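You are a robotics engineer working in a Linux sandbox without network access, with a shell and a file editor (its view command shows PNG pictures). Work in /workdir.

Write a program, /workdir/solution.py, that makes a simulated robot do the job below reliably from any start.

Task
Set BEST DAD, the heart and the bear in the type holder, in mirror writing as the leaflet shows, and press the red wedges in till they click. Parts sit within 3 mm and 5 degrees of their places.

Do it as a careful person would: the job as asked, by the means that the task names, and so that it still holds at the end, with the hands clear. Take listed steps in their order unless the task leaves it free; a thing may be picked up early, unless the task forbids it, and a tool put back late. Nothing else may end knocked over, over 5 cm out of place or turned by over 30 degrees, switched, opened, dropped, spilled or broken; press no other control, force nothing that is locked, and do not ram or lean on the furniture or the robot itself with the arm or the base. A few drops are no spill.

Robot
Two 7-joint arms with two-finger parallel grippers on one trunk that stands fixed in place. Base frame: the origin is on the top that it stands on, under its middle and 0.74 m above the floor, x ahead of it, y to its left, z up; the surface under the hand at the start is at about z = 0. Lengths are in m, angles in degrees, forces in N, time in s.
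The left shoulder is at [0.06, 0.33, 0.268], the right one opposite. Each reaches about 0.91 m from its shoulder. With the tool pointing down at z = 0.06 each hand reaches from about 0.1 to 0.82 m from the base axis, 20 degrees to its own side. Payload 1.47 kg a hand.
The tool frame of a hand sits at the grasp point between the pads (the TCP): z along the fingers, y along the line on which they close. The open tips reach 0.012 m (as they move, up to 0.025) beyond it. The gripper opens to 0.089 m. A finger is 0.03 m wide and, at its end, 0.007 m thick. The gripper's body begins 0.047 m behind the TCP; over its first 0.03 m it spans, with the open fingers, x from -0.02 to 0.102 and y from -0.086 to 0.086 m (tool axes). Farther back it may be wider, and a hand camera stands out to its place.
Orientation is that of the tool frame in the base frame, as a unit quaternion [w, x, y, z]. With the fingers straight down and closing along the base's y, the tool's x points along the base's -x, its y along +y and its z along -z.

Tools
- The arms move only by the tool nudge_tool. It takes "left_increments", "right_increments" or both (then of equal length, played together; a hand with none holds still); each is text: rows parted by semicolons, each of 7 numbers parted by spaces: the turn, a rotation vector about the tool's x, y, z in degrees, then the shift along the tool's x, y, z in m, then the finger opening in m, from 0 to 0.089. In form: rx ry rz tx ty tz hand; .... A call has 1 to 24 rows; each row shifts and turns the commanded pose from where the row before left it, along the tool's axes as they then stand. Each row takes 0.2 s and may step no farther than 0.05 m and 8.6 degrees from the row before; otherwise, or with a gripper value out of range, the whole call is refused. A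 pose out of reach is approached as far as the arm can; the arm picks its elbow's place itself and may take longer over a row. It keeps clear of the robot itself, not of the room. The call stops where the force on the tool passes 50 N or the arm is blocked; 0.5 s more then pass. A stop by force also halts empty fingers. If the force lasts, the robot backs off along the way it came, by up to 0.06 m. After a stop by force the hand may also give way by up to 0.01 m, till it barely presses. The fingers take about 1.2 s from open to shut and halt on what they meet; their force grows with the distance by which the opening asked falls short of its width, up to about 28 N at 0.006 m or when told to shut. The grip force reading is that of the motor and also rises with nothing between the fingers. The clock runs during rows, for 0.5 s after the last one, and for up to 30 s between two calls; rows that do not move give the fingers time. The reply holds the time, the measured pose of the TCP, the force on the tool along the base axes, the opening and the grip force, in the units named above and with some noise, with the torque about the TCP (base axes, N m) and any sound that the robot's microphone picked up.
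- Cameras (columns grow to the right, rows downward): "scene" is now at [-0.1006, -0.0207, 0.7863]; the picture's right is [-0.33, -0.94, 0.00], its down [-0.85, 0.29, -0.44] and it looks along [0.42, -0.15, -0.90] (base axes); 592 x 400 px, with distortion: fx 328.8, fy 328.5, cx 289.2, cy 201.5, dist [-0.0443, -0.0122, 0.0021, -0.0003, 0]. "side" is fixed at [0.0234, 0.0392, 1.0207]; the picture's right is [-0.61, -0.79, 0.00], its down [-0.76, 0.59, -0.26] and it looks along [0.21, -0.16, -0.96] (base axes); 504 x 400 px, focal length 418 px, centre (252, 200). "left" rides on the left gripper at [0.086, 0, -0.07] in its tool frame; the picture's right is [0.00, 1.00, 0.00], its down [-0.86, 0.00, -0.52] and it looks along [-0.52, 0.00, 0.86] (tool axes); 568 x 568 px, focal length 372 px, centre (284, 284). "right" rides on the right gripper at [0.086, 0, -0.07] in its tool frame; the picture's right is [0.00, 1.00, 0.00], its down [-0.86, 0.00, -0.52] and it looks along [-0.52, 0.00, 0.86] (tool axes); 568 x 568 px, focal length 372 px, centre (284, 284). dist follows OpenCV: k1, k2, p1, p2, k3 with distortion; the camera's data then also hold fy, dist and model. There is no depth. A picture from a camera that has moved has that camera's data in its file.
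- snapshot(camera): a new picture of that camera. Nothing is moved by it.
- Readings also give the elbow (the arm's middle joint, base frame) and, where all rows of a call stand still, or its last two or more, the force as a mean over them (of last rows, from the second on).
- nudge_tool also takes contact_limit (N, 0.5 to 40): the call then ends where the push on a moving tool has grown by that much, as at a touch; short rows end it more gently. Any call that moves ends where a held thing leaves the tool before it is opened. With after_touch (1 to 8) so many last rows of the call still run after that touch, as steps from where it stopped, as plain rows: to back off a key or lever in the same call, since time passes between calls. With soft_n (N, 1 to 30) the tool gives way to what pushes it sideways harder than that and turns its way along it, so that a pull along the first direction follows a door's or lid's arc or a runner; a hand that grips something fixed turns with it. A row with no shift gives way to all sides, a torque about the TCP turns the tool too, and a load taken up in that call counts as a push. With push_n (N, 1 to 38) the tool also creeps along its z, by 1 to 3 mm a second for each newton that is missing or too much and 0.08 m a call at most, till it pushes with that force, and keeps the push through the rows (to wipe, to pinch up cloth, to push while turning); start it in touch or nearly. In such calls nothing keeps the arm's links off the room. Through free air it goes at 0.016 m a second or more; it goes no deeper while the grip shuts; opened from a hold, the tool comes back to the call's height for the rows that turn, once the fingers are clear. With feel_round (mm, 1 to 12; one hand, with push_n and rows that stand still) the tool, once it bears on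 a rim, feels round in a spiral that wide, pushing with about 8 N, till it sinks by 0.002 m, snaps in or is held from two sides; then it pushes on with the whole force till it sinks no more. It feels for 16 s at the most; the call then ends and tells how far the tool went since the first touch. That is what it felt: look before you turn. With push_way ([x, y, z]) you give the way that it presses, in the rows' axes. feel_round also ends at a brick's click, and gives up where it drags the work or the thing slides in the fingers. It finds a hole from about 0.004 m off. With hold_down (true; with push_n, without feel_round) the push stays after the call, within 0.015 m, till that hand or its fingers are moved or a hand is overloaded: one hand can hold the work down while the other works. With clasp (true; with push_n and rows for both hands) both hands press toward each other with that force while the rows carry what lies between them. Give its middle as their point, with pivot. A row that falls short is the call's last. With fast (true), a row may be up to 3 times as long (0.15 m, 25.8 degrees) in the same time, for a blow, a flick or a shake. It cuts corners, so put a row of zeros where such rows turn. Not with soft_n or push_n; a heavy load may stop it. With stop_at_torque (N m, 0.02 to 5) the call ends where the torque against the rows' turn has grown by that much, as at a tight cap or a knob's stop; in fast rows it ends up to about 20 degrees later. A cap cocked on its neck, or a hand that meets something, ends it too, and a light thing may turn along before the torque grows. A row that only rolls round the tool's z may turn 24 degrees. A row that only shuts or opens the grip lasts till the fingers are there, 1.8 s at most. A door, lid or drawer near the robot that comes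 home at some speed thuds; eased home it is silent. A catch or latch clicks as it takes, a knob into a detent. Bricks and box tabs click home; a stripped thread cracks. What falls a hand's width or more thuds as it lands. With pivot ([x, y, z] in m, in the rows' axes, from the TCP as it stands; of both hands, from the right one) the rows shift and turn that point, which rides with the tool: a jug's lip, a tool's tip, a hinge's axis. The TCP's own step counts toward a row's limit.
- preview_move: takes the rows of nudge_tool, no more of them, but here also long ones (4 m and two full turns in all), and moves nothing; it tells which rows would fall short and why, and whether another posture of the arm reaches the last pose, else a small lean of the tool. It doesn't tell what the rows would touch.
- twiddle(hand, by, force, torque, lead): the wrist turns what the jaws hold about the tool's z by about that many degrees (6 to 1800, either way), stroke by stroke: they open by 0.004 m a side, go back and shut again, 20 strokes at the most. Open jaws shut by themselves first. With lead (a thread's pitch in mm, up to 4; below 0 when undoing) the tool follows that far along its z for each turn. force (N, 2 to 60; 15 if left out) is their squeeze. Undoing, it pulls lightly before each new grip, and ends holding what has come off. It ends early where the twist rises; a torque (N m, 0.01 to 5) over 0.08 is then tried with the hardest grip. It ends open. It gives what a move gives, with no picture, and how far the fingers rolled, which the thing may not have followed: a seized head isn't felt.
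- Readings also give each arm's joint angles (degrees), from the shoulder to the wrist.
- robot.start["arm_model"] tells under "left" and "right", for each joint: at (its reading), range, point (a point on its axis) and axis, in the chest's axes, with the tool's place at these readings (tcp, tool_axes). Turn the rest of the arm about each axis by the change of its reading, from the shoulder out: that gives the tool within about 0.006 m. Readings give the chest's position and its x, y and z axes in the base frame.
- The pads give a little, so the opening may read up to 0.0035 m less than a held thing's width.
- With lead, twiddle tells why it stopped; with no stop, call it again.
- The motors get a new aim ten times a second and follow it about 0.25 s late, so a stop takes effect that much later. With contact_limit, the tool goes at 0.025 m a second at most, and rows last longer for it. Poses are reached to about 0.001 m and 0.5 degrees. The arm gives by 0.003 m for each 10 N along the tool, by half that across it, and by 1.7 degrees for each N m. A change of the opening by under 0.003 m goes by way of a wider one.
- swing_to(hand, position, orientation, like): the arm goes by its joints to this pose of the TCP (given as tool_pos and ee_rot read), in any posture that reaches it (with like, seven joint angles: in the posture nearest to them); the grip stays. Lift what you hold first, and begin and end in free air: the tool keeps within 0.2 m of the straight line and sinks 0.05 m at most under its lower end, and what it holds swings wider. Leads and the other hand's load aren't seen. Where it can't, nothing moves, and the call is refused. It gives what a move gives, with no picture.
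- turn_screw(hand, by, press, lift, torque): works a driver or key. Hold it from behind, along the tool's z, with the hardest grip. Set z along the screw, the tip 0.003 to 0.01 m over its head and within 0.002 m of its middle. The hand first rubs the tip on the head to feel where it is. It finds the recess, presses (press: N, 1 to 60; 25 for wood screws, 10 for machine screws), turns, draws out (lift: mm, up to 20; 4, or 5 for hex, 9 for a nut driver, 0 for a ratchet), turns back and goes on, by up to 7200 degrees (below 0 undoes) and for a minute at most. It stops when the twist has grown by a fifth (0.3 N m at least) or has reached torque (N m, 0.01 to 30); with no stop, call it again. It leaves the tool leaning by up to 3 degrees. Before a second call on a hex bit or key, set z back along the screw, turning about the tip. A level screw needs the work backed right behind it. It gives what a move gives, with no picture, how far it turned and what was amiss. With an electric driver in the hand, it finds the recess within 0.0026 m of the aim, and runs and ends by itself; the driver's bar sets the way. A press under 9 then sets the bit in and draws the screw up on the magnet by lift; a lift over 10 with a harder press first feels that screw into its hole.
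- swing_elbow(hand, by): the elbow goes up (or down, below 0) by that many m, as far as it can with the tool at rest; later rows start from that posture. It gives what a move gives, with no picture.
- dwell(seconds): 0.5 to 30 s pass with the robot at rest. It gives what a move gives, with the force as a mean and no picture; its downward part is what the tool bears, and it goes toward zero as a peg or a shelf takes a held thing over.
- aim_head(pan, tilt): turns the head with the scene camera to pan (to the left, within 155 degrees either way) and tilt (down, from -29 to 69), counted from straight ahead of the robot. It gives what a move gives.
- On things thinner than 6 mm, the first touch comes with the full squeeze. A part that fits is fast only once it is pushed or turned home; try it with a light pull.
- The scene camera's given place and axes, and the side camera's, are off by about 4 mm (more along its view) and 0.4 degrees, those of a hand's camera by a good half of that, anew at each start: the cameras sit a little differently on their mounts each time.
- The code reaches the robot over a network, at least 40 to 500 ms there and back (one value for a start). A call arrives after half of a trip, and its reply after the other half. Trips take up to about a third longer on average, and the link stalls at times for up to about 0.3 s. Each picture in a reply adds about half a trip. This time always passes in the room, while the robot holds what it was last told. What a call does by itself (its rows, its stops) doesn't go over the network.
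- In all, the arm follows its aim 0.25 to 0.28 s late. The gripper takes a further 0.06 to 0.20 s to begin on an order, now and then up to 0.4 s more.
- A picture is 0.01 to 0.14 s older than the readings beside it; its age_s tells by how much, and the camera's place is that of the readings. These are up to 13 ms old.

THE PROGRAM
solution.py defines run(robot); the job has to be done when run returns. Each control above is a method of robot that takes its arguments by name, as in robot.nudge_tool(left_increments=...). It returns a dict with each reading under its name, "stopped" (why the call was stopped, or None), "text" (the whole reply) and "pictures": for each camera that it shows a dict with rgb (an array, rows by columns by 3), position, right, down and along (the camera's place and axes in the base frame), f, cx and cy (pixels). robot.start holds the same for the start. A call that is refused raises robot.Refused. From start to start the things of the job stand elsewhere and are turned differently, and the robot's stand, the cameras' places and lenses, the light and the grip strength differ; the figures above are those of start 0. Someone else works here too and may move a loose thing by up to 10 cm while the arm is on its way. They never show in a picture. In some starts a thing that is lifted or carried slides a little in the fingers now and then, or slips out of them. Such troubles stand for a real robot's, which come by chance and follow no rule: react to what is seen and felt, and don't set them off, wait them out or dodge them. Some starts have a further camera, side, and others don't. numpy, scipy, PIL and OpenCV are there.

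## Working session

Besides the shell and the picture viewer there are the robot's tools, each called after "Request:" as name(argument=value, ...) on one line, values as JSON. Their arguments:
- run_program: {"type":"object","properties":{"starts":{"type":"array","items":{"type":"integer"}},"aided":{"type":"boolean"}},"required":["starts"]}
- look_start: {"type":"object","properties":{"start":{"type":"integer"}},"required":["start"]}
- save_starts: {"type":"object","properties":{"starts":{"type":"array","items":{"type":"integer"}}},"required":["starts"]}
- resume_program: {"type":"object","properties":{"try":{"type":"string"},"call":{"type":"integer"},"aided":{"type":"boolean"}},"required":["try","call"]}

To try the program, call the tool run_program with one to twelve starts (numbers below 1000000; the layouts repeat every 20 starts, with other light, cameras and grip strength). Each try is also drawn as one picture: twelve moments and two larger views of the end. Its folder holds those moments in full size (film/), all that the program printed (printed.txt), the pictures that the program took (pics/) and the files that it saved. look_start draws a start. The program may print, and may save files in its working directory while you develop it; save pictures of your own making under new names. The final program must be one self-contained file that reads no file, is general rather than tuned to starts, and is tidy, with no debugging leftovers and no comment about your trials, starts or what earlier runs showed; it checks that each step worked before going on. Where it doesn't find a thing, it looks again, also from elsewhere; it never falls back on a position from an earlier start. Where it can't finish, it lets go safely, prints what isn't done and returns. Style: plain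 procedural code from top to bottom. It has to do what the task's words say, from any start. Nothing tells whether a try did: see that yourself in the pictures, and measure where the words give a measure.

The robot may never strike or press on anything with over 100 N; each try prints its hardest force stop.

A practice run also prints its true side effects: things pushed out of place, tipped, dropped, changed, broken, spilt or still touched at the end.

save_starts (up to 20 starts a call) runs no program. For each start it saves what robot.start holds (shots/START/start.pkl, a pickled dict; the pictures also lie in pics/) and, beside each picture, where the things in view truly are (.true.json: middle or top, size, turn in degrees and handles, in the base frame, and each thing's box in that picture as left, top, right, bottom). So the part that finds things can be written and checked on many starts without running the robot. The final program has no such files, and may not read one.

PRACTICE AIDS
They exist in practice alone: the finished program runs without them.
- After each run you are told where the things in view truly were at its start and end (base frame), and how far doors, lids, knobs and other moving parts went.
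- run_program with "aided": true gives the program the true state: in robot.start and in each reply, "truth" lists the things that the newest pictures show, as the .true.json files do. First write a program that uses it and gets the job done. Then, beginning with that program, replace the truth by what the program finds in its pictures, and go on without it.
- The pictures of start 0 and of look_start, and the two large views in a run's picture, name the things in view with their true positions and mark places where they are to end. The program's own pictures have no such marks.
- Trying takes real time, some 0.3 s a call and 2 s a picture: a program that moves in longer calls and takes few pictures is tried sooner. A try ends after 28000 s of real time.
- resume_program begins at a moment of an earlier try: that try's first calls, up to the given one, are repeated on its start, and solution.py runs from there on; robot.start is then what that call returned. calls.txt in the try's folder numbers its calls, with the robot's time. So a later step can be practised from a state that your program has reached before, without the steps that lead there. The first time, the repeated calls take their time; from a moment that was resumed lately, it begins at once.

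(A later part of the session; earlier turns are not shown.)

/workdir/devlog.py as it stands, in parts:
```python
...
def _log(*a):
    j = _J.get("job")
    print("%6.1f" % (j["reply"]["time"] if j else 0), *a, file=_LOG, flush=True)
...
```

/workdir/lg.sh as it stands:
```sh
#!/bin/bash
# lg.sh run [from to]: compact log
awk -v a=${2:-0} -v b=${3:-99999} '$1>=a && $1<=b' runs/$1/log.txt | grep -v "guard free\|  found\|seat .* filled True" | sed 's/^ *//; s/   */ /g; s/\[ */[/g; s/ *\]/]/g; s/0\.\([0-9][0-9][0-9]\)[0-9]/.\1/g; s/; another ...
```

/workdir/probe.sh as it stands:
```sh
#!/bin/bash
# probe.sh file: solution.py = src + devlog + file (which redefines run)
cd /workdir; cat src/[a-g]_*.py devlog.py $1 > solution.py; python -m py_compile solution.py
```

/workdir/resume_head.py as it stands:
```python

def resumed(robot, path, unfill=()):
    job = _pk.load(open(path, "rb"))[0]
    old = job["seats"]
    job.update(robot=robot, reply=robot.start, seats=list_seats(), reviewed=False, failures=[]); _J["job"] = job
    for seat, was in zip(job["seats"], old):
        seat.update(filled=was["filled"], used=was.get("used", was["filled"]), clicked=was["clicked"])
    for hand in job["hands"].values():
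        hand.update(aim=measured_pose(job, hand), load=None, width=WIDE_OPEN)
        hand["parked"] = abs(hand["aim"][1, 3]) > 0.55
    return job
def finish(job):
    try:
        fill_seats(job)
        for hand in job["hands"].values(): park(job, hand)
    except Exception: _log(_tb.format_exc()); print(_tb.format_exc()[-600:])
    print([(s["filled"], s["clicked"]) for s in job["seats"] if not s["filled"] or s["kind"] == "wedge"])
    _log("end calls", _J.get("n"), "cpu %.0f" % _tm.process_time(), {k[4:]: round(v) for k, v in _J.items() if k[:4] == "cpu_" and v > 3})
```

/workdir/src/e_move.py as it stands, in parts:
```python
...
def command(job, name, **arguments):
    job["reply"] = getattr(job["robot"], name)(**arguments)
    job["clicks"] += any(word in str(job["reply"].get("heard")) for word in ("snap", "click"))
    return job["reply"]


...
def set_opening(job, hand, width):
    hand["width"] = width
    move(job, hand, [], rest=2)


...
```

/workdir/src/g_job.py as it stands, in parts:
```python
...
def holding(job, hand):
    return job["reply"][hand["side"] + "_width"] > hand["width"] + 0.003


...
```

```bash
cd /workdir && cat src/a_motion.py src/b_models.py src/e_move.py
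```

```text
"""Sets BEST DAD, the heart and the bear in the type holder in mirror writing, and locks them with the red wedges.

The holder and the loose parts are found by matching edge models to the hand cameras' pictures. Each part is read from
close by, turned face up if need be, measured again in the fingers, lowered into its slot and checked there.
"""
from functools import lru_cache
from itertools import chain, dropwhile, islice, product

import cv2
import numpy as np
from numpy.lib.stride_tricks import sliding_window_view
from scipy.spatial.transform import Rotation

SIDES = {"left": 1, "right": -1}
SHOULDER = np.array([0.06, 0.33])
FINGERS_DOWN = np.diag([-1.0, 1.0, -1.0])
WIDE_OPEN = 0.089
FINGER_HALF_WIDTH = 0.015
BOARD_SIZE = np.array([0.49, 0.21, 0.009])
HOLDER_SIZE = np.array([0.186, 0.084, 0.0157])
HOLDER_TOP = BOARD_SIZE[2] + HOLDER_SIZE[2]
SLOT_DEPTH = 0.011
LEAFLET_SIZE = np.array([0.42, 0.193, 0.265])
LEAFLET_LEAN = np.radians(27)


# ---------------------------------------------------------------- poses

def turn(axis, degrees):
    return Rotation.from_euler(axis, degrees, degrees=True).as_matrix()


def make_pose(place, axes=np.eye(3)):
    pose = np.eye(4)
    pose[:3, :3], pose[:3, 3] = axes, place
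    return pose


def inverse(pose):
    return make_pose(-pose[:3, 3] @ pose[:3, :3], pose[:3, :3].T)


def transform(pose, points):
    return np.asarray(points) @ pose[:3, :3].T + pose[:3, 3]


def nudged(pose, step):
    """The pose after a shift (m) and a turn (rad) along its own axes."""
    return pose @ make_pose(step[:3], Rotation.from_rotvec(step[3:]).as_matrix())


def shifted(pose, shift):
    return make_pose(pose[:3, 3] + shift, pose[:3, :3])


def difference(first, second):
    """Distance (m) and angle (degrees) between two poses."""
    cosine = (np.trace(first[:3, :3].T @ second[:3, :3]) - 1) / 2
    return np.linalg.norm(first[:3, 3] - second[:3, 3]), np.degrees(np.arccos(np.clip(cosine, -1, 1)))


def heading(pose):
    return np.degrees(np.arctan2(pose[1, 0], pose[0, 0]))


def levelled(pose, height):
    return make_pose([*pose[:2, 3], height], turn("z", heading(pose)))


def tool_pose(place, yaw, pitch=0.0, roll=0.0):
    return make_pose(place, turn("z", yaw) @ FINGERS_DOWN @ turn("y", pitch) @ turn("x", roll))


def tool_angles(pose):
    yaw, pitch, roll = Rotation.from_matrix(pose[:3, :3] @ FINGERS_DOWN).as_euler("ZYX", degrees=True)
    return np.array([yaw, pitch, -roll])


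def wrapped(degrees):
    return (degrees + 180) % 360 - 180


# ---------------------------------------------------------------- the hand and what is in its way

def tip_reach(width):
    """How far the finger tips stand beyond the TCP at this opening."""
    return np.interp(width, [0, 0.015, 0.022, 0.03, 0.04, 0.06, 0.075, 0.089],
                     [0.0245, 0.0253, 0.0253, 0.025, 0.0241, 0.0211, 0.0175, 0.0122])


def finger_boxes(width):
    """Plate, back, knuckle and link of each finger as (low corner, high corner) in the tool frame."""
    tip, inner = tip_reach(width), width / 2
    shapes = [(FINGER_HALF_WIDTH, inner, inner + 0.007, tip - 0.039, tip),
              (0.010, inner + 0.007, inner + 0.012, tip - 0.039, tip - 0.006),
              (0.013, inner + 0.002, inner + 0.021, tip - 0.058, tip - 0.036),
              (0.013, inner + 0.002, 0.058 + 0.32 * width, -0.075, tip - 0.055)]
    return [(np.array([-x, min(s * y0, s * y1), z0]), np.array([x, max(s * y0, s * y1), z1]))
            for x, y0, y1, z0, z1 in shapes for s in (-1, 1)]


def box_points(low, high, spacing):
    """Points on the surface of a box."""
    counts = np.ceil((high - low) / spacing).astype(int) + 1
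    index = np.indices(counts).reshape(3, -1).T
    outside = ((index == 0) | (index == counts - 1)).any(1)
    return low + index[outside] / (counts - 1) * (high - low)


@lru_cache(maxsize=None)
def hand_points(width, spacing=0.0025):
    """Points all over the fingers, the gripper's body, its camera and the box opposite that, in the tool frame."""
    fingers = [box_points(low, high, spacing if high[2] > -0.005 else 0.013) for low, high in finger_boxes(width)]
    body = [((-0.027, -0.052, -0.09), (0.027, 0.052, -0.047)), ((-0.037, -0.052, -0.16), (0.037, 0.052, -0.09)),
            ((0.068, -0.014, -0.1), (0.11, 0.014, -0.062)), ((0.037, -0.006, -0.125), (0.075, 0.006, -0.085)),
            ((-0.06, -0.035, -0.121), (-0.037, 0.035, -0.081))]
    return np.vstack(fingers + [box_points(np.array(low), np.array(high), 0.018) for low, high in body])


def box_distance(points, pose, size):
    """Least distance of the points from a box; below 0 where one lies inside."""
    beyond = np.abs(pose[:3, :3].T @ (np.atleast_2d(points) - pose[:3, 3]).T) - size[:, None] / 2
    return min(beyond.max(0).min(), 0.0) or np.sqrt((np.maximum(beyond, 0) ** 2).sum(0).min())


def room_clearance(job, points):
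    """Least distance of the points from the arms' columns, the head's stand and the leaflet."""
    x, y, z = points[:, 0], np.abs(points[:, 1]), points[:, 2]
    column, stand = np.hypot(x - SHOULDER[0], y - SHOULDER[1]), np.hypot(x, y)
    gaps = [column - 0.054, np.maximum(column - 0.062, z - 0.015), stand - 0.024, np.maximum(stand - 0.051, z - 0.07),
            np.maximum.reduce([x - 0.07, y - 0.028, 0.07 - z, z - 0.11])]
    if job["leaflet"] is not None:
        x, y, z = transform(inverse(job["leaflet"]), points).T
        front = z * np.sin(LEAFLET_LEAN) - y * np.cos(LEAFLET_LEAN)
        beside, above, behind = np.abs(x) - LEAFLET_SIZE[0] / 2, z - LEAFLET_SIZE[2], y - LEAFLET_SIZE[1]
        gaps.append(np.maximum.reduce([front, beside, above, behind]) - 0.005)
    return np.min(gaps)


def hand_clearance(job, pose, points):
    """The same for a hand with its wrist; its camera keeps off the wide shoulders, its tips off the guarded feet."""
    x, y, z = transform(pose, CAMERA_MOUNT[:3, 3])
    camera = max(np.hypot(x - SHOULDER[0], abs(y) - SHOULDER[1]) - 0.125, 0.16 - z)
    wrist = room_clearance(job, transform(pose, [[0, 0, -0.2], [0, 0, -0.25], [0, 0, -0.3]])) - 0.046
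    x, y, _ = transform(pose, [[0, -0.021, 0.033], [0, 0.021, 0.033]]).T
    tips = np.hypot(x - SHOULDER[0] - 0.02, np.abs(y) - SHOULDER[1]).min() - 0.065
    return min(room_clearance(job, transform(pose, points)), wrist, camera, tips)


# ---------------------------------------------------------------- edge models

CAMERA_MOUNT = make_pose([0.086, 0, -0.07], turn("y", -31.15) @ turn("z", 90))
CHANCE = 0.25
HOLDER_OPENINGS = [
    "-1,9.5 85,9.5 85,32.5 -1,32.5",
    "-14,-32.5 85,-32.5 85,-9.5 -14,-9.5",
    "-66,-26.5 -24.9,-26.5 -24.9,26.5 -66,26.5 -66,11.5 -84.5,11.5 -84.5,-11.5 -66,-11.5"]
WIDTHS = {"B": 18, "E": 16, "S": 15, "T": 17, "D": 19, "A": 21, "heart": 20, "bear": 40, "wedge": 18}
SIZES = {kind: np.array([width, 52 if kind == "bear" else 22, 20 if kind == "wedge" else 21.4]) / 1000
         for kind, width in WIDTHS.items()}
RELIEF = 0.0014
RESTS = [np.eye(3), turn("x", 90), turn("x", -90), turn("y", 90), turn("y", -90), turn("x", 180)]
GLYPHS = {
    "B": [
        "-5.3,-7.9 -3.5,-8.7 -2,-8.9 5.3,-8.9 7.1,-8.5 7.2,-7.9 5.6,-7 5.2,-3.4 5.4,6.1 6.3,7.6 7.2,8.1 7.2,8.9 "
        "-0.8,9.1 -3.1,8.8 -5.3,7.8 -6.2,5.1 -6,3.3 -5.1,1.2 -5.5,0.2 -6.9,-1.6 -7.4,-3.8 -6.9,-6.2",
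        "1.3,1.5 -1,1.7 -2.2,3 -2.4,5.2 -1.6,6.8 0,7.4 1.4,7",
        "-1,-7.4 -2.7,-6.3 -3.7,-4.2 -3.6,-2.6 -2.3,-0.8 -0.7,-0.2 1.1,-0.3 1.5,-1.1 1.7,-3.6 1.5,-6.8 0.4,-7.4"],
    "E": [
        "-6.2,-8.9 -1,-9.1 6.3,-8.8 6.2,-8.3 4.8,-7.5 4.6,-4.8 4.8,7.1 5.2,7.6 6.4,8.1 6.3,8.7 -3.1,8.9 -5.5,8.6 "
        "-5.7,5.2 -5.3,4.5 -4.6,4.7 -4.1,6.7 -3.4,7.3 -0.2,7.4 0.9,6.9 1.2,5 1,1.3 0.6,1 -2,1 -2.7,2.5 -3.5,2.8 "
        "-3.8,-1.8 -3.6,-2.5 -2.9,-2.6 -1.9,-0.9 0.8,-0.9 1.1,-1.8 1.1,-6.9 0.7,-7.4 -3.9,-7.5 -4.9,-7 -5.5,-4.6 "
        "-6.3,-4.2 -6.6,-7.3"],
    "S": [
        "5.6,-8.3 6.2,-6.8 6.1,-4.5 5.6,-3.6 4.8,-3.9 4,-6.4 2.9,-7.2 1,-7.6 -1.6,-7.2 -2.4,-6.3 -2.8,-5.3 "
        "-2.6,-3.8 -1.9,-3 -0.2,-1.9 3.6,-0.2 5.3,1.5 6.1,3.5 5.9,5.4 5.4,6.4 3.5,8 1.3,8.7 -2.4,8.7 -4.5,8.2 "
        "-4.7,4.7 -4.3,4.3 -3.8,4.3 -3.4,4.7 -2.6,6.8 -0.6,7.5 2.1,7 2.8,6.3 3,5.4 2.2,3.8 0.6,2.8 -2.9,1.5 "
        "-4.4,0.5 -5.4,-1 -6.1,-3.9 -5.2,-6.5 -3.7,-8 -1.4,-8.9 2.6,-9"],
    "T": [
        "3.6,-9.1 3.8,-8.8 3.6,-8.3 2.2,-7.6 1.7,-6.9 2,5.9 2.7,7.1 3.6,7.3 5.1,7.1 5.6,6.5 6,4.2 6.9,3.8 7.1,4.2 "
        "7,8.3 6.7,8.6 3.4,8.8 -6.8,8.7 -7,5.4 -6.7,4 -5.9,4.3 -5.7,6.5 -5.2,7.1 -2.5,7.4 -1.8,6.8 -1.9,-6.7 "
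        "-2.3,-7.7 -4,-8.2 -4.1,-8.9 0.6,-9.3"],
    "D": [
        "-5.3,-7.4 -3,-8.6 -0.7,-9 7.7,-8.8 7.6,-8.1 6.3,-7.6 5.9,-7.1 5.8,2.7 6,7.2 6.3,7.6 7.7,8 7.7,8.7 0.9,9 "
        "-1.6,8.8 -4.3,8 -6,6.7 -6.9,5.4 -7.6,3.8 -8,1.7 -8.1,-1.4 -7.3,-4.7",
        "-0.4,-7.4 -2.3,-6.8 -3.4,-5.2 -4,-2.6 -4.1,0.7 -3.7,3.4 -2.9,5.5 -1.1,7 1,7.3 1.9,6.6 2,-5.4 1.5,-6.9"],
    "A": [
        "8.8,-9 9,-8.4 7.5,-6.8 2.1,8.6 1.4,9.1 -1.4,9.1 -7.3,-6.6 -8.6,-7.9 -8.9,-8.7 -7.2,-9 -1.7,-8.9 -1.6,-8.4 "
        "-2.5,-7.6 -2.7,-7.1 -2.4,-5.1 -1.8,-3.7 -1.2,-3.4 3.7,-3.2 4.3,-3.4 4.9,-4.1 5.6,-6.5 5.3,-7.2 4.2,-8 "
        "4.2,-8.8 4.9,-9.1",
        "3.5,-1.5 -1,-1.5 1.2,4.3"],
    "heart": [
        "-0.4,-7.1 0.1,-7.1 1.1,-5.5 6.2,-0.9 7.8,1.3 8.1,2.8 7.9,4.8 6.9,6.2 5.4,7.3 2.6,7.2 0,5.9 -2.6,7.3 "
        "-4.6,7.4 -5.8,7 -7.3,6 -8.2,4.4 -8.4,2.7 -7.4,0.3 -2.1,-5"],
    "bear": [
        "11.2,-23.1 13.9,-20.8 14.5,-18.2 13.1,-15.6 10,-13.5 10.5,-9.5 14.6,-8 16.5,-6 16.9,-4.2 16,-2 14.4,-0.5 "
        "12.8,0.1 9.3,0.4 8.4,0.1 6.8,2 9.3,4.8 10.7,7.5 11.1,10.5 10.4,13.8 12.4,17.3 12,19.3 10.9,20.9 8.7,21.8 "
        "6.8,21.6 4.1,19.3 -0.2,19.9 -4.1,19.5 -6.7,21.7 -9.7,21.7 -11.9,19.9 -12.4,17.4 -10.5,14.3 -11,11.3 "
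        "-10.8,8.2 -9.3,5.4 -6.8,2.2 -8.7,-0.2 -11.4,0.2 -14.2,-0.4 -16.6,-3.2 -16.6,-5.5 -15.7,-7.1 -14.3,-8.2 "
        "-11.2,-9.1 -10.6,-10.7 -11.9,-13.9 -14.6,-17.1 -14.8,-18.7 -14.3,-20.4 -12.4,-22.6 -10,-23.3 -8.4,-23.4 "
        "-6,-22.6 -3.3,-20.3 -0.1,-20.8 3.1,-20.4 6.8,-23.2 9.5,-23.5"],
    "wedge": [f"-7,{y - 1} 7,{y - 1} 7,{y + 1} -7,{y + 1}" for y in (-6, 0, 6)]}


def outline(text):
    return np.array([pair.split(",") for pair in text.split()], float) / 1000


def edge_rows(points, along, face, side, weight=1.0, relief=0.0, printed=False, dark_inside=False):
    values = {"along": along, "face": face, "side": side}
    flags = {"weight": weight, "relief": relief, "printed": printed, "dark_inside": dark_inside}
    return {"points": points, **{key: np.broadcast_to(value, points.shape) for key, value in values.items()},
            **{key: np.full(len(points), value) for key, value in flags.items()}}


def joined(pieces):
    return {key: np.concatenate([piece[key] for piece in pieces]) for key in pieces[0]}


def box_edges(size, spacing):
    pieces, unit = [], np.eye(3)
    for axis in range(3):
        count = max(int(size[axis] / spacing), 2)
        line = ((np.arange(count) + 0.5) / count - 0.5)[:, None] * (size[axis] - 0.001) * unit[axis]
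        for face in (unit[axis - 1], -unit[axis - 1]):
            for side in (unit[axis - 2], -unit[axis - 2]):
                pieces.append(edge_rows(line + (face + side) * size / 2, unit[axis], face, side))
    return pieces


def outline_edges(corners, plane, spacing, **flags):
    """Points along a closed outline, which runs anticlockwise round its inside, in the x-y plane of a pose."""
    closed = np.vstack([corners, corners[:1]])
    run = np.concatenate([[0], np.cumsum(np.linalg.norm(np.diff(closed, axis=0), axis=1))])
    at = np.arange(spacing / 2, run[-1], spacing)
    flat = np.stack([np.interp(at, run, closed[:, 0]), np.interp(at, run, closed[:, 1]), 0 * at], 1)
    along = np.pad(np.diff(closed, axis=0)[np.searchsorted(run, at) - 1], ((0, 0), (0, 1)))
    along = along / np.linalg.norm(along, axis=1, keepdims=True) @ plane[:3, :3].T
    return edge_rows(transform(plane, flat), along, plane[:3, 2], np.cross(along, plane[:3, 2]), printed=True, **flags)


def holder_model():
    """The edges of the holder's top; its frame lies in the middle of that face, x to the right and y ahead."""
    rim = HOLDER_SIZE[:2] / 2 * [[-1, -1], [1, -1], [1, 1], [-1, 1]]
    return joined([outline_edges(corners, np.eye(4), 0.003) for corners in [rim, *map(outline, HOLDER_OPENINGS)]])


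def face_only(model):
    return {key: values[model["points"][:, 2] > 0.004] for key, values in model.items()}


def part_model(kind, spacing):
    """The edges of a block and of its raised face; its frame lies in its middle, x to the right and z up."""
    relief = RELIEF / 3 if kind == "wedge" else RELIEF
    face = make_pose([0, 0, SIZES[kind][2] / 2 + relief - 0.0002])
    stretch = 2 if kind == "bear" else 1
    model = joined(box_edges(SIZES[kind] - 0.0003, stretch * spacing) + [
        outline_edges(outline(text), face, 0.75 * stretch * spacing, relief=relief, dark_inside=kind != "wedge")
        for text in GLYPHS[kind]])
    return {**model, "weight": model["weight"] * stretch ** 0.5}


HOLDER_MODEL = holder_model()
BOARD_MODEL = joined(box_edges(BOARD_SIZE, 0.01))
FINE_MODELS = {kind: part_model(kind, 0.0012) for kind in SIZES}
COARSE_MODELS = {kind: part_model(kind, 0.0025) for kind in SIZES}
PLAIN_MODELS = {kind: joined(box_edges(SIZES[kind], SIZES[kind][1] / 6)) for kind in ("E", "heart", "bear")}
SQUARE_TURNS = Rotation.create_group("O").as_matrix().round()
ANY_TURNS = Rotation.random(1200, 0).as_matrix()


# ---------------------------------------------------------------- moving a hand

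TRAVEL_HEIGHT = 0.047
CEILING = 0.29  # the highest TCP at which the wrist stays well under the wall shelf
UPPER_ARM, FOREARM = np.hypot(0.293, 0.0525), np.hypot(0.3425, 0.0775)


def command(job, name, **arguments):
    job["reply"] = getattr(job["robot"], name)(**arguments)
    job["clicks"] += any(word in str(job["reply"].get("heard")) for word in ("snap", "click"))
    return job["reply"]


def measured_pose(job, hand):
    w, x, y, z = job["reply"][hand["side"] + "_ee_rot"]
    return make_pose(job["reply"][hand["side"] + "_tool_pos"], Rotation.from_quat([x, y, z, w]).as_matrix())


def between(start, end, pace):
    """Poses after start up to end, at most pace and 8 degrees apart, with shorter steps at both ends."""
    angles, shift = tool_angles(start), end[:3, 3] - start[:3, 3]
    change = wrapped(tool_angles(end) - angles)
    count = int(np.ceil(max(np.linalg.norm(shift) / pace, np.abs(change).sum() / 8) - 1e-3))
    run = np.cumsum([0.4] + [1.0] * count + [0.4] if count else [1.0])
    return [tool_pose(start[:3, 3] + share * shift, *(angles + share * change)) for share in run / run[-1]]


def increments(hand, poses):
    rows = []
    for before, after in zip(poses, poses[1:]):
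        step = inverse(before) @ after
        rows.append([*Rotation.from_matrix(step[:3, :3]).as_rotvec(degrees=True), *step[:3, 3], hand["width"]])
    return {hand["side"] + "_increments": "; ".join(" ".join(f"{value:.6f}" for value in row) for row in rows)}


def rebase(job, hand, planned):
    """Go on from where the hand really is; a slight difference in its turn is only noise, and is left out."""
    pose = measured_pose(job, hand)
    hand["aim"] = pose if difference(pose, planned)[1] > 0.7 else make_pose(pose[:3, 3], planned[:3, :3])


def move(job, hand, poses, pace=0.045, rest=0, **options):
    """Move through the poses and stay for rest rows; tells whether nothing stopped the hand."""
    steps = [hand["aim"]]
    for pose in poses:
        steps += between(steps[-1], pose, pace)
    steps += steps[-1:] * rest
    hand["parked"] = False
    for first in range(0, len(steps) - 1, 24):
        reply = command(job, "nudge_tool", **increments(hand, steps[first:first + 25]), **options)
        if reply["stopped"] or "out of reach" in reply["text"] or "push_n" in options:
            rebase(job, hand, steps[-1])
            return False
    hand["aim"] = steps[-1]
    return True


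def settle(job, hand, tolerance):
    """Correct till the readings bear the aim out, after a move that ended at rest."""
    pose = hand["aim"]
    for _ in range(3):
        real = measured_pose(job, hand)
        if np.linalg.norm((real - pose)[:3, 3] * [1, 1, 0.4]) < tolerance and difference(real, pose)[1] < 0.7:
            break
        rebase(job, hand, pose)
        if not move(job, hand, [pose], pace=0.02, rest=2):
            return False
    return True


def set_opening(job, hand, width):
    hand["width"] = width
    move(job, hand, [], rest=2)


def outer_points(width, load):
    points = hand_points(width, 0.013)
    if load is None:
        return points
    half = SIZES[load["kind"]] / 2
    return np.vstack([points, transform(load["pose"], box_points(-half, half, 0.03))])


def raised(job, pose, points):
    """The pose lifted, if need be, till the points pass over everything that lies on the table."""
    tops = [part["pose"][2, 3] + half_height(part["kind"], part["pose"][:3, :3]) + 0.01 for part in job["parts"]]
    return shifted(pose, [0, 0, max(max([TRAVEL_HEIGHT] + tops) - transform(pose, points)[:, 2].min(), 0)])


def plain_posture(hand, pose):
    """The joint angles that reach the pose with the elbow straight up; the fifth is given without its sign."""
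    sign, axis = SIDES[hand["side"]], pose[:3, 2]
    flange = transform(pose, [0, 0, -0.247]) - [*hand["shoulder"], 0.268]
    forearm = flange * [1, 1, 0]
    for _ in range(4):
        outward = forearm - forearm @ axis * axis
        wrist = flange - 0.076 * outward / np.linalg.norm(outward)
        bearing, level, span = np.arctan2(wrist[1], wrist[0]), np.hypot(*wrist[:2]), np.linalg.norm(wrist)
        cosine = (UPPER_ARM ** 2 + span ** 2 - FOREARM ** 2) / (2 * UPPER_ARM * span)
        rise = np.arctan2(wrist[2], level) + np.arccos(min(max(cosine, -1), 1))
        slope = np.arctan2(wrist[2] - UPPER_ARM * np.sin(rise), level - UPPER_ARM * np.cos(rise)) - 0.2225
        forearm = np.array([np.cos(bearing) * np.cos(slope), np.sin(bearing) * np.cos(slope), np.sin(slope)])
    x, y, z = forearm @ pose[:3, :3]
    twist = np.arccos(np.clip((z * forearm[2] - axis[2]) / (np.hypot(x, y) * np.cos(slope)), -1, 1))
    return np.degrees([-sign * bearing, np.pi / 2 - 0.1773 - rise, 0, rise + 0.1773 - slope, twist,
                       np.arctan2(np.hypot(x, y), z), sign * np.arctan2(y, x)])


def posture_fits(hand, pose):
    """Whether the plain posture keeps clear of the joints' stops, of the stretched wrist and of the other shoulder."""
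    *_, elbow, twist, bend, roll = plain_posture(hand, pose)
    body, flange = transform(pose, [[0, 0, -0.05], [0, 0, -0.247]]) - [*hand["shoulder"] * [1, -1], 0]
    apart = np.hypot(*body[:2]) > 0.2 and np.hypot(*flange[:2]) > np.interp(flange[2], [0.32, 0.4], [0.205, 0.26])
    return apart and 50 < elbow < 178.5 and twist < 115 and bend > 15 and abs(roll) < 166


def steps_along(poses):
    return (pose for before, after in zip(poses, poses[1:]) for pose in between(before, after, 0.03))


def routes(job, hand, start, end, points):
    """Free ways between two poses, as lists of poses: straight if possible, else turning at a place in between.

    A load swings lower while the hand tilts, so each way is lifted by as much as it would dip.
    """
    first, last = raised(job, start, points), raised(job, end, points)
    angles = tool_angles(first)
    short = wrapped(tool_angles(last) - angles)
    grid = [np.array([x, y]) for x in (0.2, 0.27, 0.34, 0.41) for y in np.arange(-0.35, 0.36, 0.1)]
    stops = sorted(grid + [first[:2, 3], last[:2, 3]],
                   key=lambda stop: np.linalg.norm(stop - first[:2, 3]) + np.linalg.norm(stop - last[:2, 3]))
    margin = min(0.015, *(hand_clearance(job, pose, points) - 0.001 for pose in (start, first, last)))
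    leans = (1, 0) if np.abs([angles[1], angles[1] + short[1]]).max() > 5 else (1,)
    for stop, lean, change in product([None] + stops[:20], leans, (short, short - [np.copysign(360, short[0]), 0, 0])):
        begin, finish = (pose[:3, 3] if stop is None else np.append(stop, pose[2, 3]) for pose in (first, last))
        turning = [tool_pose(begin + share * (finish - begin), *(angles + share * change) * [1, lean, lean])
                   for share in np.linspace(0, 1, int(np.abs(change).max() / 120) + 2)]
        way = [first] + [raised(job, pose, points) for pose in turning] + [last]
        if all(posture_fits(hand, pose) and hand_clearance(job, pose, points) > margin
               for pose in dropwhile(lambda pose: not posture_fits(hand, pose), steps_along([start] + way))):
            dip = max(raised(job, pose, points)[2, 3] - pose[2, 3] for pose in steps_along(way))
            way = [shifted(pose, [0, 0, round(dip, 3)]) for pose in way] + [last]
            yield [pose for pose, before in zip(way, [start] + way) if not np.allclose(pose, before, atol=1e-5)]


def reachable(job, hand, poses):
    return "every row is in reach" in job["robot"].preview_move(**increments(hand, [hand["aim"]] + poses))["text"]


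def find_route(job, hand, end, width, load, before=()):
    """A way to above the end pose that the arm can follow, and on down to it, after going through the poses before."""
    start = before[-1] if before else hand["aim"]
    if not posture_fits(hand, end):
        return None
    for way in islice(routes(job, hand, start, end, outer_points(width, load)), 3):
        if reachable(job, hand, [*before, *way, end]):
            return way
    return None


def travel(job, hand, end, width):
    """Go to the pose, or to above it where it is low, with this finger opening."""
    way = find_route(job, hand, end, width, hand["load"])
    if way is None:
        return False
    hand["width"] = width
    return move(job, hand, way, rest=3)


def lift(job, hand):
    return move(job, hand, [raised(job, hand["aim"], outer_points(hand["width"], hand["load"]))], pace=0.02)


def station(job, hand, pose):
    """The place in free air nearest to the pose where this arm has room to change its posture."""
    ring = np.array([[0.14 * np.cos(angle), 0.14 * np.sin(angle), 0] for angle in np.arange(12) * np.pi / 6])
    height = CEILING if job["leaflet"] is None else np.clip(pose[2, 3], 0.16, CEILING)
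    places = [np.array([x, y, height]) for x in np.arange(0.21, 0.34, 0.04) for y in np.arange(-0.56, 0.57, 0.04)]
    for place in sorted(places, key=lambda place: np.linalg.norm(place - pose[:3, 3])):
        own, other = (np.linalg.norm(place[:2] - hand["shoulder"] * [1, sign]) for sign in (1, -1))
        if 0.28 < own < 0.6 and other > 0.3 and room_clearance(job, place + ring) > 0:
            return place
    raise RuntimeError(f"the {hand['side']} arm has no room")


def bearing_of(hand, place):
    return np.degrees(np.arctan2(place[1] - hand["shoulder"][1], place[0] - hand["shoulder"][0]))


def swing(job, hand, place, yaw):
    """Change to the plain posture at the place, with the fingers down and as near this yaw as the wrist allows."""
    middle = bearing_of(hand, place) + 180
    pose = tool_pose(place, middle + np.clip(wrapped(yaw - middle), -145, 145))
    x, y, z, w = Rotation.from_matrix(pose[:3, :3]).as_quat().tolist()
    try:
        command(job, "swing_to", hand=hand["side"], position=place.tolist(), orientation=[w, x, y, z],
                like=plain_posture(hand, pose).tolist())
    except job["robot"].Refused:
        return
    command(job, "dwell", seconds=0.5)
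    rebase(job, hand, pose)


def unwind(job, hand, yaw):
    """Go to the nearest station, rising first if the arm can, and take the plain posture there."""
    lift(job, hand)
    aim, place = hand["aim"], station(job, hand, hand["aim"])
    corners = ([*aim[:2, 3], max(aim[2, 3], 0.16)], [*place[:2], aim[2, 3]])
    ways = [[make_pose(stop, aim[:3, :3]) for stop in (corner, place)] for corner in corners]
    move(job, hand, next((way for way in ways if reachable(job, hand, way)), ways[0]), rest=1)
    if hand["aim"][2, 3] < 0.14:
        raise RuntimeError(f"the {hand['side']} arm can't rise")
    swing(job, hand, place, yaw)


def fly(job, hand, end, width=WIDE_OPEN):
    """Travel with an empty hand; as rows let the elbow wander, take the plain posture again near the end."""
    joints = np.array(job["reply"][hand["side"] + "_joint angles"])
    distance, angle = difference(hand["aim"], end)
    plain = np.abs(joints - plain_posture(hand, hand["aim"]))[[0, 2, 3, 5, 6]].max() < 25
    if plain and distance < 0.2 and angle < 100 and travel(job, hand, end, width):
        return True
    place, yaw = station(job, hand, end), tool_angles(end)[0]
    for _ in range(2):
        roll = wrapped(tool_angles(hand["aim"])[0] - bearing_of(hand, hand["aim"][:3, 3]) - 180)
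        if travel(job, hand, tool_pose(place, bearing_of(hand, place) + 180 + np.clip(roll, -130, 130)), width):
            swing(job, hand, place, yaw)
            break
        unwind(job, hand, yaw)
    return travel(job, hand, end, width)


def park(job, hand):
    sign = SIDES[hand["side"]]
    if not (hand["parked"] or fly(job, hand, tool_pose([0.29, 0.56 * sign, CEILING], 120 * sign))):
        raise RuntimeError(f"the {hand['side']} arm is blocked")
    hand["parked"] = True


def take_turn(job, hand):
    """Only one hand works at a time; the other one waits at its side."""
    for other in job["hands"].values():
        if other is not hand:
            park(job, other)


def look(job, hand):
    """A picture from the camera of a hand at rest, placed by that hand's readings."""
    side = hand["side"]
    picture = job["robot"].snapshot(camera=side)["pictures"][side]
    picture = {**picture, "position": transform(measured_pose(job, hand), CAMERA_MOUNT[:3, 3])}
    return {**make_view(picture, hand["mount"], job["reply"][side + "_width"]), "side": side}
```

```bash
cd /workdir && cat > /tmp/p_wedge.py <<'EOF'
exec(open("/workdir/resume_head.py").read()) if False else None
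EOF
cat resume_head.py > /tmp/p_wedge.py && cat >> /tmp/p_wedge.py <<'EOF'

_approach = approach
_drops = {"n": 0, "rows": set()}
def approach(job, hand, pose, gap, tolerance):
    load = hand["load"]
    if load and load["kind"] == "wedge" and tolerance == 0.0004 and holding(job, hand):
        row = sum(s["filled"] for s in job["seats"])
        if row not in _drops["rows"]:
            _drops["rows"].add(row)
            extra = [0.0, 0.012, 0.022][min(_drops["n"], 2)]; _drops["n"] += 1
            _approach(job, hand, pose, gap + extra, tolerance)
            w = hand["width"]
            _log("PROBE drop from", gap + extra)
            set_opening(job, hand, 0.034)
            command(job, "dwell", seconds=0.5)
            set_opening(job, hand, w)
            return True
    return _approach(job, hand, pose, gap, tolerance)
def run(robot):
    job = resumed(robot, "/workdir/runs/032_start110/s047.pkl")
    job["reviewed"] = True
    finish(job)
EOF
./probe.sh /tmp/p_wedge.py; grep -n "pkl" resume_head.py; ls runs | tail -3
```

```text
032_start136
032_start142
032_start87
```

Request:
resume_program(try="032_start110", call=475, aided=true)

```text
start 110: the program ran to its end; ended at 1500 s after 434 calls; force stops 0; side effects: none; picture: runs/033_start110/film.png
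truly, at the start (base frame, m): wood type letter middle [0.374, 0.16, 0.02], turned 43.0 degrees; wood type letter middle [0.12, 0.173, 0.011], turned 58.0 degrees; wood type letter middle [0.116, -0.066, 0.011], turned -100.0 degrees; wood type letter middle [0.172, 0.201, 0.02], turned 21.0 degrees; wood type letter middle [0.242, 0.395, 0.011], turned 65.0 degrees; wood type letter middle [0.198, 0.422, 0.011], turned 34.0 degrees; wood type letter middle [0.205, -0.217, 0.011], turned 161.0 degrees; heart block middle [0.175, 0.156, 0.02], turned -164.0 degrees; bear block middle [0.29, -0.093, 0.02], turned -116.0 degrees; locking wedge middle [0.363, 0.063, 0.019], turned 62.0 degrees; locking wedge middle [0.258, -0.196, 0.01], turned 65.0 degrees; locking wedge middle [0.218, 0.363, 0.009], turned 103.0 degrees; type leaflet middle [0.536, 0.04, 0.133], turned -88.0 degrees; type holder middle [0.27, 0.1, 0.017], turned -90.0 degrees; setting board middle [0.27, 0.1, 0.008], turned -90.0 degrees
truly, at the end (base frame, m): wood type letter middle [0.292, 0.025, 0.025], turned -90.0 degrees; wood type letter middle [0.292, 0.042, 0.025], turned -90.0 degrees; wood type letter middle [0.292, 0.057, 0.025], turned -90.0 degrees; wood type letter middle [0.292, 0.073, 0.025], turned -90.0 degrees; wood type letter middle [0.25, 0.065, 0.025], turned -90.0 degrees; wood type letter middle [0.25, 0.045, 0.025], turned -90.0 degrees; wood type letter middle [0.25, 0.025, 0.025], turned -90.0 degrees; heart block middle [0.25, 0.085, 0.025], turned -90.0 degrees; bear block middle [0.271, 0.146, 0.025], turned -90.0 degrees; locking wedge middle [0.25, 0.105, 0.024], turned -90.0 degrees; locking wedge middle [0.292, 0.092, 0.024], turned -89.0 degrees; locking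 wedge middle [0.271, 0.175, 0.024], turned -90.0 degrees; blue t-shirt middle [0.367, -0.429, 0.032], its own corners (two of the hem, then the upper outer ends) [[0.446, -0.425, 0.001], [0.374, -0.433, 0.001], [0.318, -0.331, 0.001], [0.422, -0.506, 0.001]], the middle of its top edge [0.283, -0.407, 0.005], 21% lying open; guest towel middle [0.397, 0.649, 0.023], its own corners [[0.522, 0.678, 0.001], [0.409, 0.69, 0.004], [0.251, 0.706, 0.003], [0.384, 0.606, 0.017]], 18% lying open
The wedge slipped out of the fingers.
A part lies loose on or against the holder; it is seen to first.
The wedge slipped out of the fingers.
A part lies loose on or against the holder; it is seen to first.
The wedge slipped out of the fingers.
A part lies loose on or against the holder; it is seen to first.
A part lies loose on or against the holder; it is seen to first.
[(True, True), (True, True), (True, True)]
```

```bash
cd /workdir && ./lg.sh 033_start110 | cut -c1-210 | head -110
```

```text
760.3 advance wedge left wedge +z0 (.259 -.195 .009) yaw 65.9 sc 106 sh 0.51 lead 37
768.7 read pic 1 1 wedge +z0 (.258 -.196 .009) yaw 65.8 sc 66 sh 0.61 lead 20
778.8 pick True (.254 -.203 .038 | -114 -0 0) open 0.034 w .021 in hand [8.5 0. 28.3]
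785.6 hold True pic 2 [-0.4 0.3 -0.][0. -0. 0.1] free [-0.8 0.3 -0.5][0.3 -0.3 -0.1] holder [-0.3 -0.2] -89.51 sh [0.76 0.77 0.84]
791.9 PROBE drop from 0.013
798.1 ! nudge_tool left heard snap | guard w .013 F [0.0, -0.7, 0.8] 
798.1 guard STOP off [0.2 0.1 9.8] F [0.0, -0.7, 0.8] w .013 
798.1 lowered False height 6.8
798.1 # empty_hand
801.3 seat wedge filled False clicked False
801.3 advance -> False
801.3 # look_again
819.7 sits B True pic 6 [1.1 0.5 0.2][0. -0. 0.4] 0.61
819.7 sits D True pic 6 [1.1 0.4 0.2][0. -0. 0.3] 0.67
819.7 review 4 BESTDADhb... [.270 .100]
859.4 clear_away right wedge +z0 (.292 .092 .018) yaw 90.2 sc 58 sh 0.45 lead 12
883.0 read pic 13 1 wedge -y0 (.288 .085 .019) yaw 2.1 sc 38 sh 0.50 lead 16
883.0 read pic 13 1 wedge +y0 (.287 .085 .019) yaw -177.9 sc 32 sh 0.45 lead 20
889.4 read pic 14 2 wedge +z0 (.291 .091 .024) yaw 91.2 sc 87 sh 0.60 lead 35
889.4 # press_wedge
905.6 guard STOP off [-0.1 0.3 4.] F [0.0, 1.0, -1.0] w 0.0 
908.3 ! nudge_tool right heard None | stopped | w 0.0 F [-6.1, -9.8, 24.5] time: 908.3 / left_tool_pos: [.289, .560, .288] / left_ee_rot: [-0.002, 0.866, -0.5, -0.001] / left_force: [-0.3, 0
922.8 guard STOP off [-0.1 -0.2 3.8] F [0.2, 0.3, 0.5] w 0.0 
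925.4 ! nudge_tool right heard None | stopped | w 0.0 F [-5.3, -12.5, 25.9] time: 925.4 / left_tool_pos: [.289, .560, .288] / left_ee_rot: [-0.002, 0.866, -0.5, -0.001] / left_force: [0.0, -
926.7 clear -> True
926.7 advance wedge left wedge +z0 (.363 .063 .019) yaw 62.4 sc 187 sh 0.65 lead 87
948.8 read pic 15 1 wedge +z0 (.363 .063 .018) yaw 61.7 sc 79 sh 0.67 lead 27
960.6 pick True (.362 .062 .051 | 62 28 -0) open 0.034 w .021 in hand [-16.4 -0. 27.9]
973.4 hold True pic 16 [-0.5 -0.3 -0.3][-0. -0. 0.1] free [-0.5 -0.3 -0.3][-0.2 0.2 0.] holder [0.3 0.7] -89.81 sh [0.62 0.63 0.85]
981.5 PROBE drop from 0.025
989.3 ! nudge_tool left heard snap | guard w .013 F [0.0, 0.4, 0.3] 
989.3 guard STOP off [-0. -1.5 10.2] F [0.0, 0.4, 0.3] w .013 
989.3 lowered False height 7.2
989.3 # empty_hand
992.6 seat wedge filled False clicked False
992.6 advance -> False
992.6 # look_again
1018.6 sits D True pic 20 [1.1 0.4 0.2][0. 0. 0.3] 0.66
1018.6 review 4 BESTDADhbw.. [.270 .100]
1058.0 clear_away right wedge +z0 (.249 .105 .024) yaw 90.5 sc 107 sh 0.61 lead 70
1081.4 read pic 27 1 wedge -y0 (.252 .099 .019) yaw 0.7 sc 40 sh 0.51 lead 15
1086.7 read pic 28 2 wedge +y0 (.246 .106 .035) yaw -177.3 sc 47 sh 0.44 lead 7
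1086.7 read pic 28 2 wedge +y0 (.253 .102 .024) yaw -170.1 sc 41 sh 0.39 lead 13
1086.7 askew pic 28 2 [0.252 0.1 0.02] wedge +z6 (.248 .103 .023) yaw -91.6 sc 50 sh 0.56 lead 1
1104.4 swing right (.250 .080 .159 | 180 0 -0) [49 2 17 127 -1 52 -82] [49 2 16 127 0 51 65] off plain 16
1106.6 read pic 29 3 wedge +z0 (.249 .105 .023) yaw 90.9 sc 113 sh 0.57 lead 38
1106.6 # press_wedge
1117.7 swing right (.250 .080 .159 | 0 0 -0) [48 1 17 128 0 51 67] [44 2 21 127 -1 52 -115] off plain 21
1123.8 guard STOP off [0.7 0.3 3.8] F [-0.6, -0.5, 1.2] w .000 
1126.4 ! nudge_tool right heard None | stopped | w .000 F [-5.7, -11.4, 24.2] time: 1126.4 / left_tool_pos: [.289, .560, .291] / left_ee_rot: [-0.002, 0.866, -0.501, -0.001] / left_force: [0
1135.5 swing right (.249 .079 .160 | -180 0 -0) [42 3 23 128 -1 50 -113] [44 2 21 127 -1 52 65] off plain 21
1141.5 guard STOP off [0.5 0.6 3.9] F [0.1, -1.2, 1.0] w .000 
1144.2 ! nudge_tool right heard None | stopped | w .000 F [-6.1, -12.3, 26.5] time: 1144.2 / left_tool_pos: [.289, .560, .291] / left_ee_rot: [-0.002, 0.866, -0.501, -0.001] / left_force: [0
1145.4 clear -> True
1145.4 advance wedge left wedge +x0 (.216 .362 .008) yaw -70.5 sc 105 sh 0.71 lead 16
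1168.2 read pic 30 1 wedge -x0 (.217 .362 .008) yaw -172.5 sc 72 sh 0.63 lead 12
1171.7 read pic 31 2 wedge -x0 (.217 .362 .008) yaw -100.2 sc 161 sh 0.67 lead 37
1191.2 pick True (.222 .380 .031 | -106 -30 -0) open 0.034 w 0.022 in hand [-4.4 -0. 29.6]
1208.6 guard STOP off [0.5 0.7 5.6] F [0.7, 0.0, 0.8] w 0.022 
1211.7 put_down (.370 .409 .028 | 104 60 -0) wedge +z0 (.377 .386 .009) yaw -76.3 sc 0 sh 0.00 lead 0
1211.7 advance wedge left wedge +z0 (.377 .386 .009) yaw -76.3 sc 0 sh 0.00 lead 0
1221.0 read pic 32 1 wedge +z0 (.377 .387 .009) yaw 103.4 sc 74 sh 0.65 lead 22
1230.9 pick True (.375 .395 .038 | 103 -0 -0) open 0.034 w .022 in hand [8.5 0. 28.3]
1233.8 hold True pic 33 [0.4 0.3 -0.][0. 0. 0.3] free [-0.1 0.6 -0.6][-0.5 1.5 0.2] holder [0.9 0.] -89.61 sh [0.68 0.71 0.85]
1240.7 PROBE drop from .03499999999999996
1249.8 ! nudge_tool left heard snap | guard w .013 F [-0.3, 0.8, 1.2] 
1249.8 guard STOP off [0.3 -0.1 11.5] F [-0.3, 0.8, 1.2] w .013 
1249.8 lowered False height 8.5
1249.8 # empty_hand
1253.1 seat wedge filled False clicked False
1253.1 advance -> False
1253.1 # look_again
1271.3 review 4 BESTDADhbww. [.270 .101]
1311.1 clear_away right wedge +z0 (.269 .176 .023) yaw 89.9 sc 102 sh 0.57 lead 44
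1327.6 read pic 44 1 wedge +y0 (.270 .185 .047) yaw -179.9 sc 39 sh 0.55 lead 13
1333.2 read pic 45 2 wedge -y0 (.272 .176 .025) yaw -1.6 sc 53 sh 0.44 lead 12
1333.2 read pic 45 2 wedge +z0 (.270 .175 .023) yaw 90.8 sc 50 sh 0.53 lead 10
1333.2 askew pic 45 2 [0.27 0.185 0.047] wedge +z12 (.270 .178 .023) yaw 90.8 sc 52 sh 0.57 lead 8
1346.0 read pic 46 3 wedge +y0 (.271 .177 .035) yaw 173.9 sc 53 sh 0.40 lead 3
1346.0 read pic 46 3 wedge +z0 (.270 .175 .023) yaw 90.9 sc 50 sh 0.47 lead 4
1346.0 askew pic 46 3 [0.27 0.185 0.047] wedge +y12 (.268 .174 .022) yaw -179.8 sc 63 sh 0.41 lead 8
1358.6 read pic 47 4 wedge +y0 (.273 .178 .035) yaw 179.0 sc 85 sh 0.44 lead 20
1358.6 read pic 47 4 S -x0 (.269 .173 .016) yaw 94.5 sc 66 sh 0.49 lead 6
1358.6 askew pic 47 4 [0.27 0.185 0.047] wedge -y5 (.267 .174 .022) yaw -1.2 sc 87 sh 0.43 lead 21
1384.5 pick False (.269 .183 .054 | -91 3 4) open 0.030 w 0.03 in hand [-11.5 -0. 30.8]
1384.5 clear -> False
1384.5 # look_again
1399.0 review 4 BESTDADhbww. [.270 .100]
1433.2 clear_away left wedge +z0 (.270 .175 .024) yaw 90.2 sc 104 sh 0.58 lead 52
1452.7 read pic 58 1 wedge +z0 (.270 .177 .023) yaw 90.6 sc 37 sh 0.50 lead 15
1452.7 read pic 58 1 wedge +z0 (.272 .167 .034) yaw 90.5 sc 25 sh 0.46 lead 2
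1459.3 read pic 59 2 wedge +z0 (.270 .175 .023) yaw 91.1 sc 102 sh 0.59 lead 48
1459.3 # press_wedge
1467.4 guard STOP off [-0.1 0.2 3.6] F [0.3, -0.8, 0.8] w 0.0 
1470.1 ! nudge_tool left heard None | stopped | w 0.0 F [-7.9, 2.6, 22.5] time: 1470.1 / left_tool_pos: [.270, 0.177, 0.059] / left_ee_rot: [-0.001, -0.002, 1.0, 0.0] / left_force: [-7.9, 2.
1484.7 guard STOP off [-0.2 0.7 3.8] F [0.1, -0.2, 0.7] w 0.0 
1487.3 ! nudge_tool left heard None | stopped | w 0.0 F [-9.7, 7.4, 26.8] time: 1487.3 / left_tool_pos: [.269, .177, .058] / left_ee_rot: [-0.002, 1.0, 0.001, -0.002] / left_force: [-9.7, 7.
1488.6 clear -> True
1499.5 end calls 260 cpu 128 {'fit_pose': 11, 'read_part': 86, 'advance': 7, 'find_parts': 53, 'look_again': 56, 'clear_away': 62, 'read_askew': 23}
```

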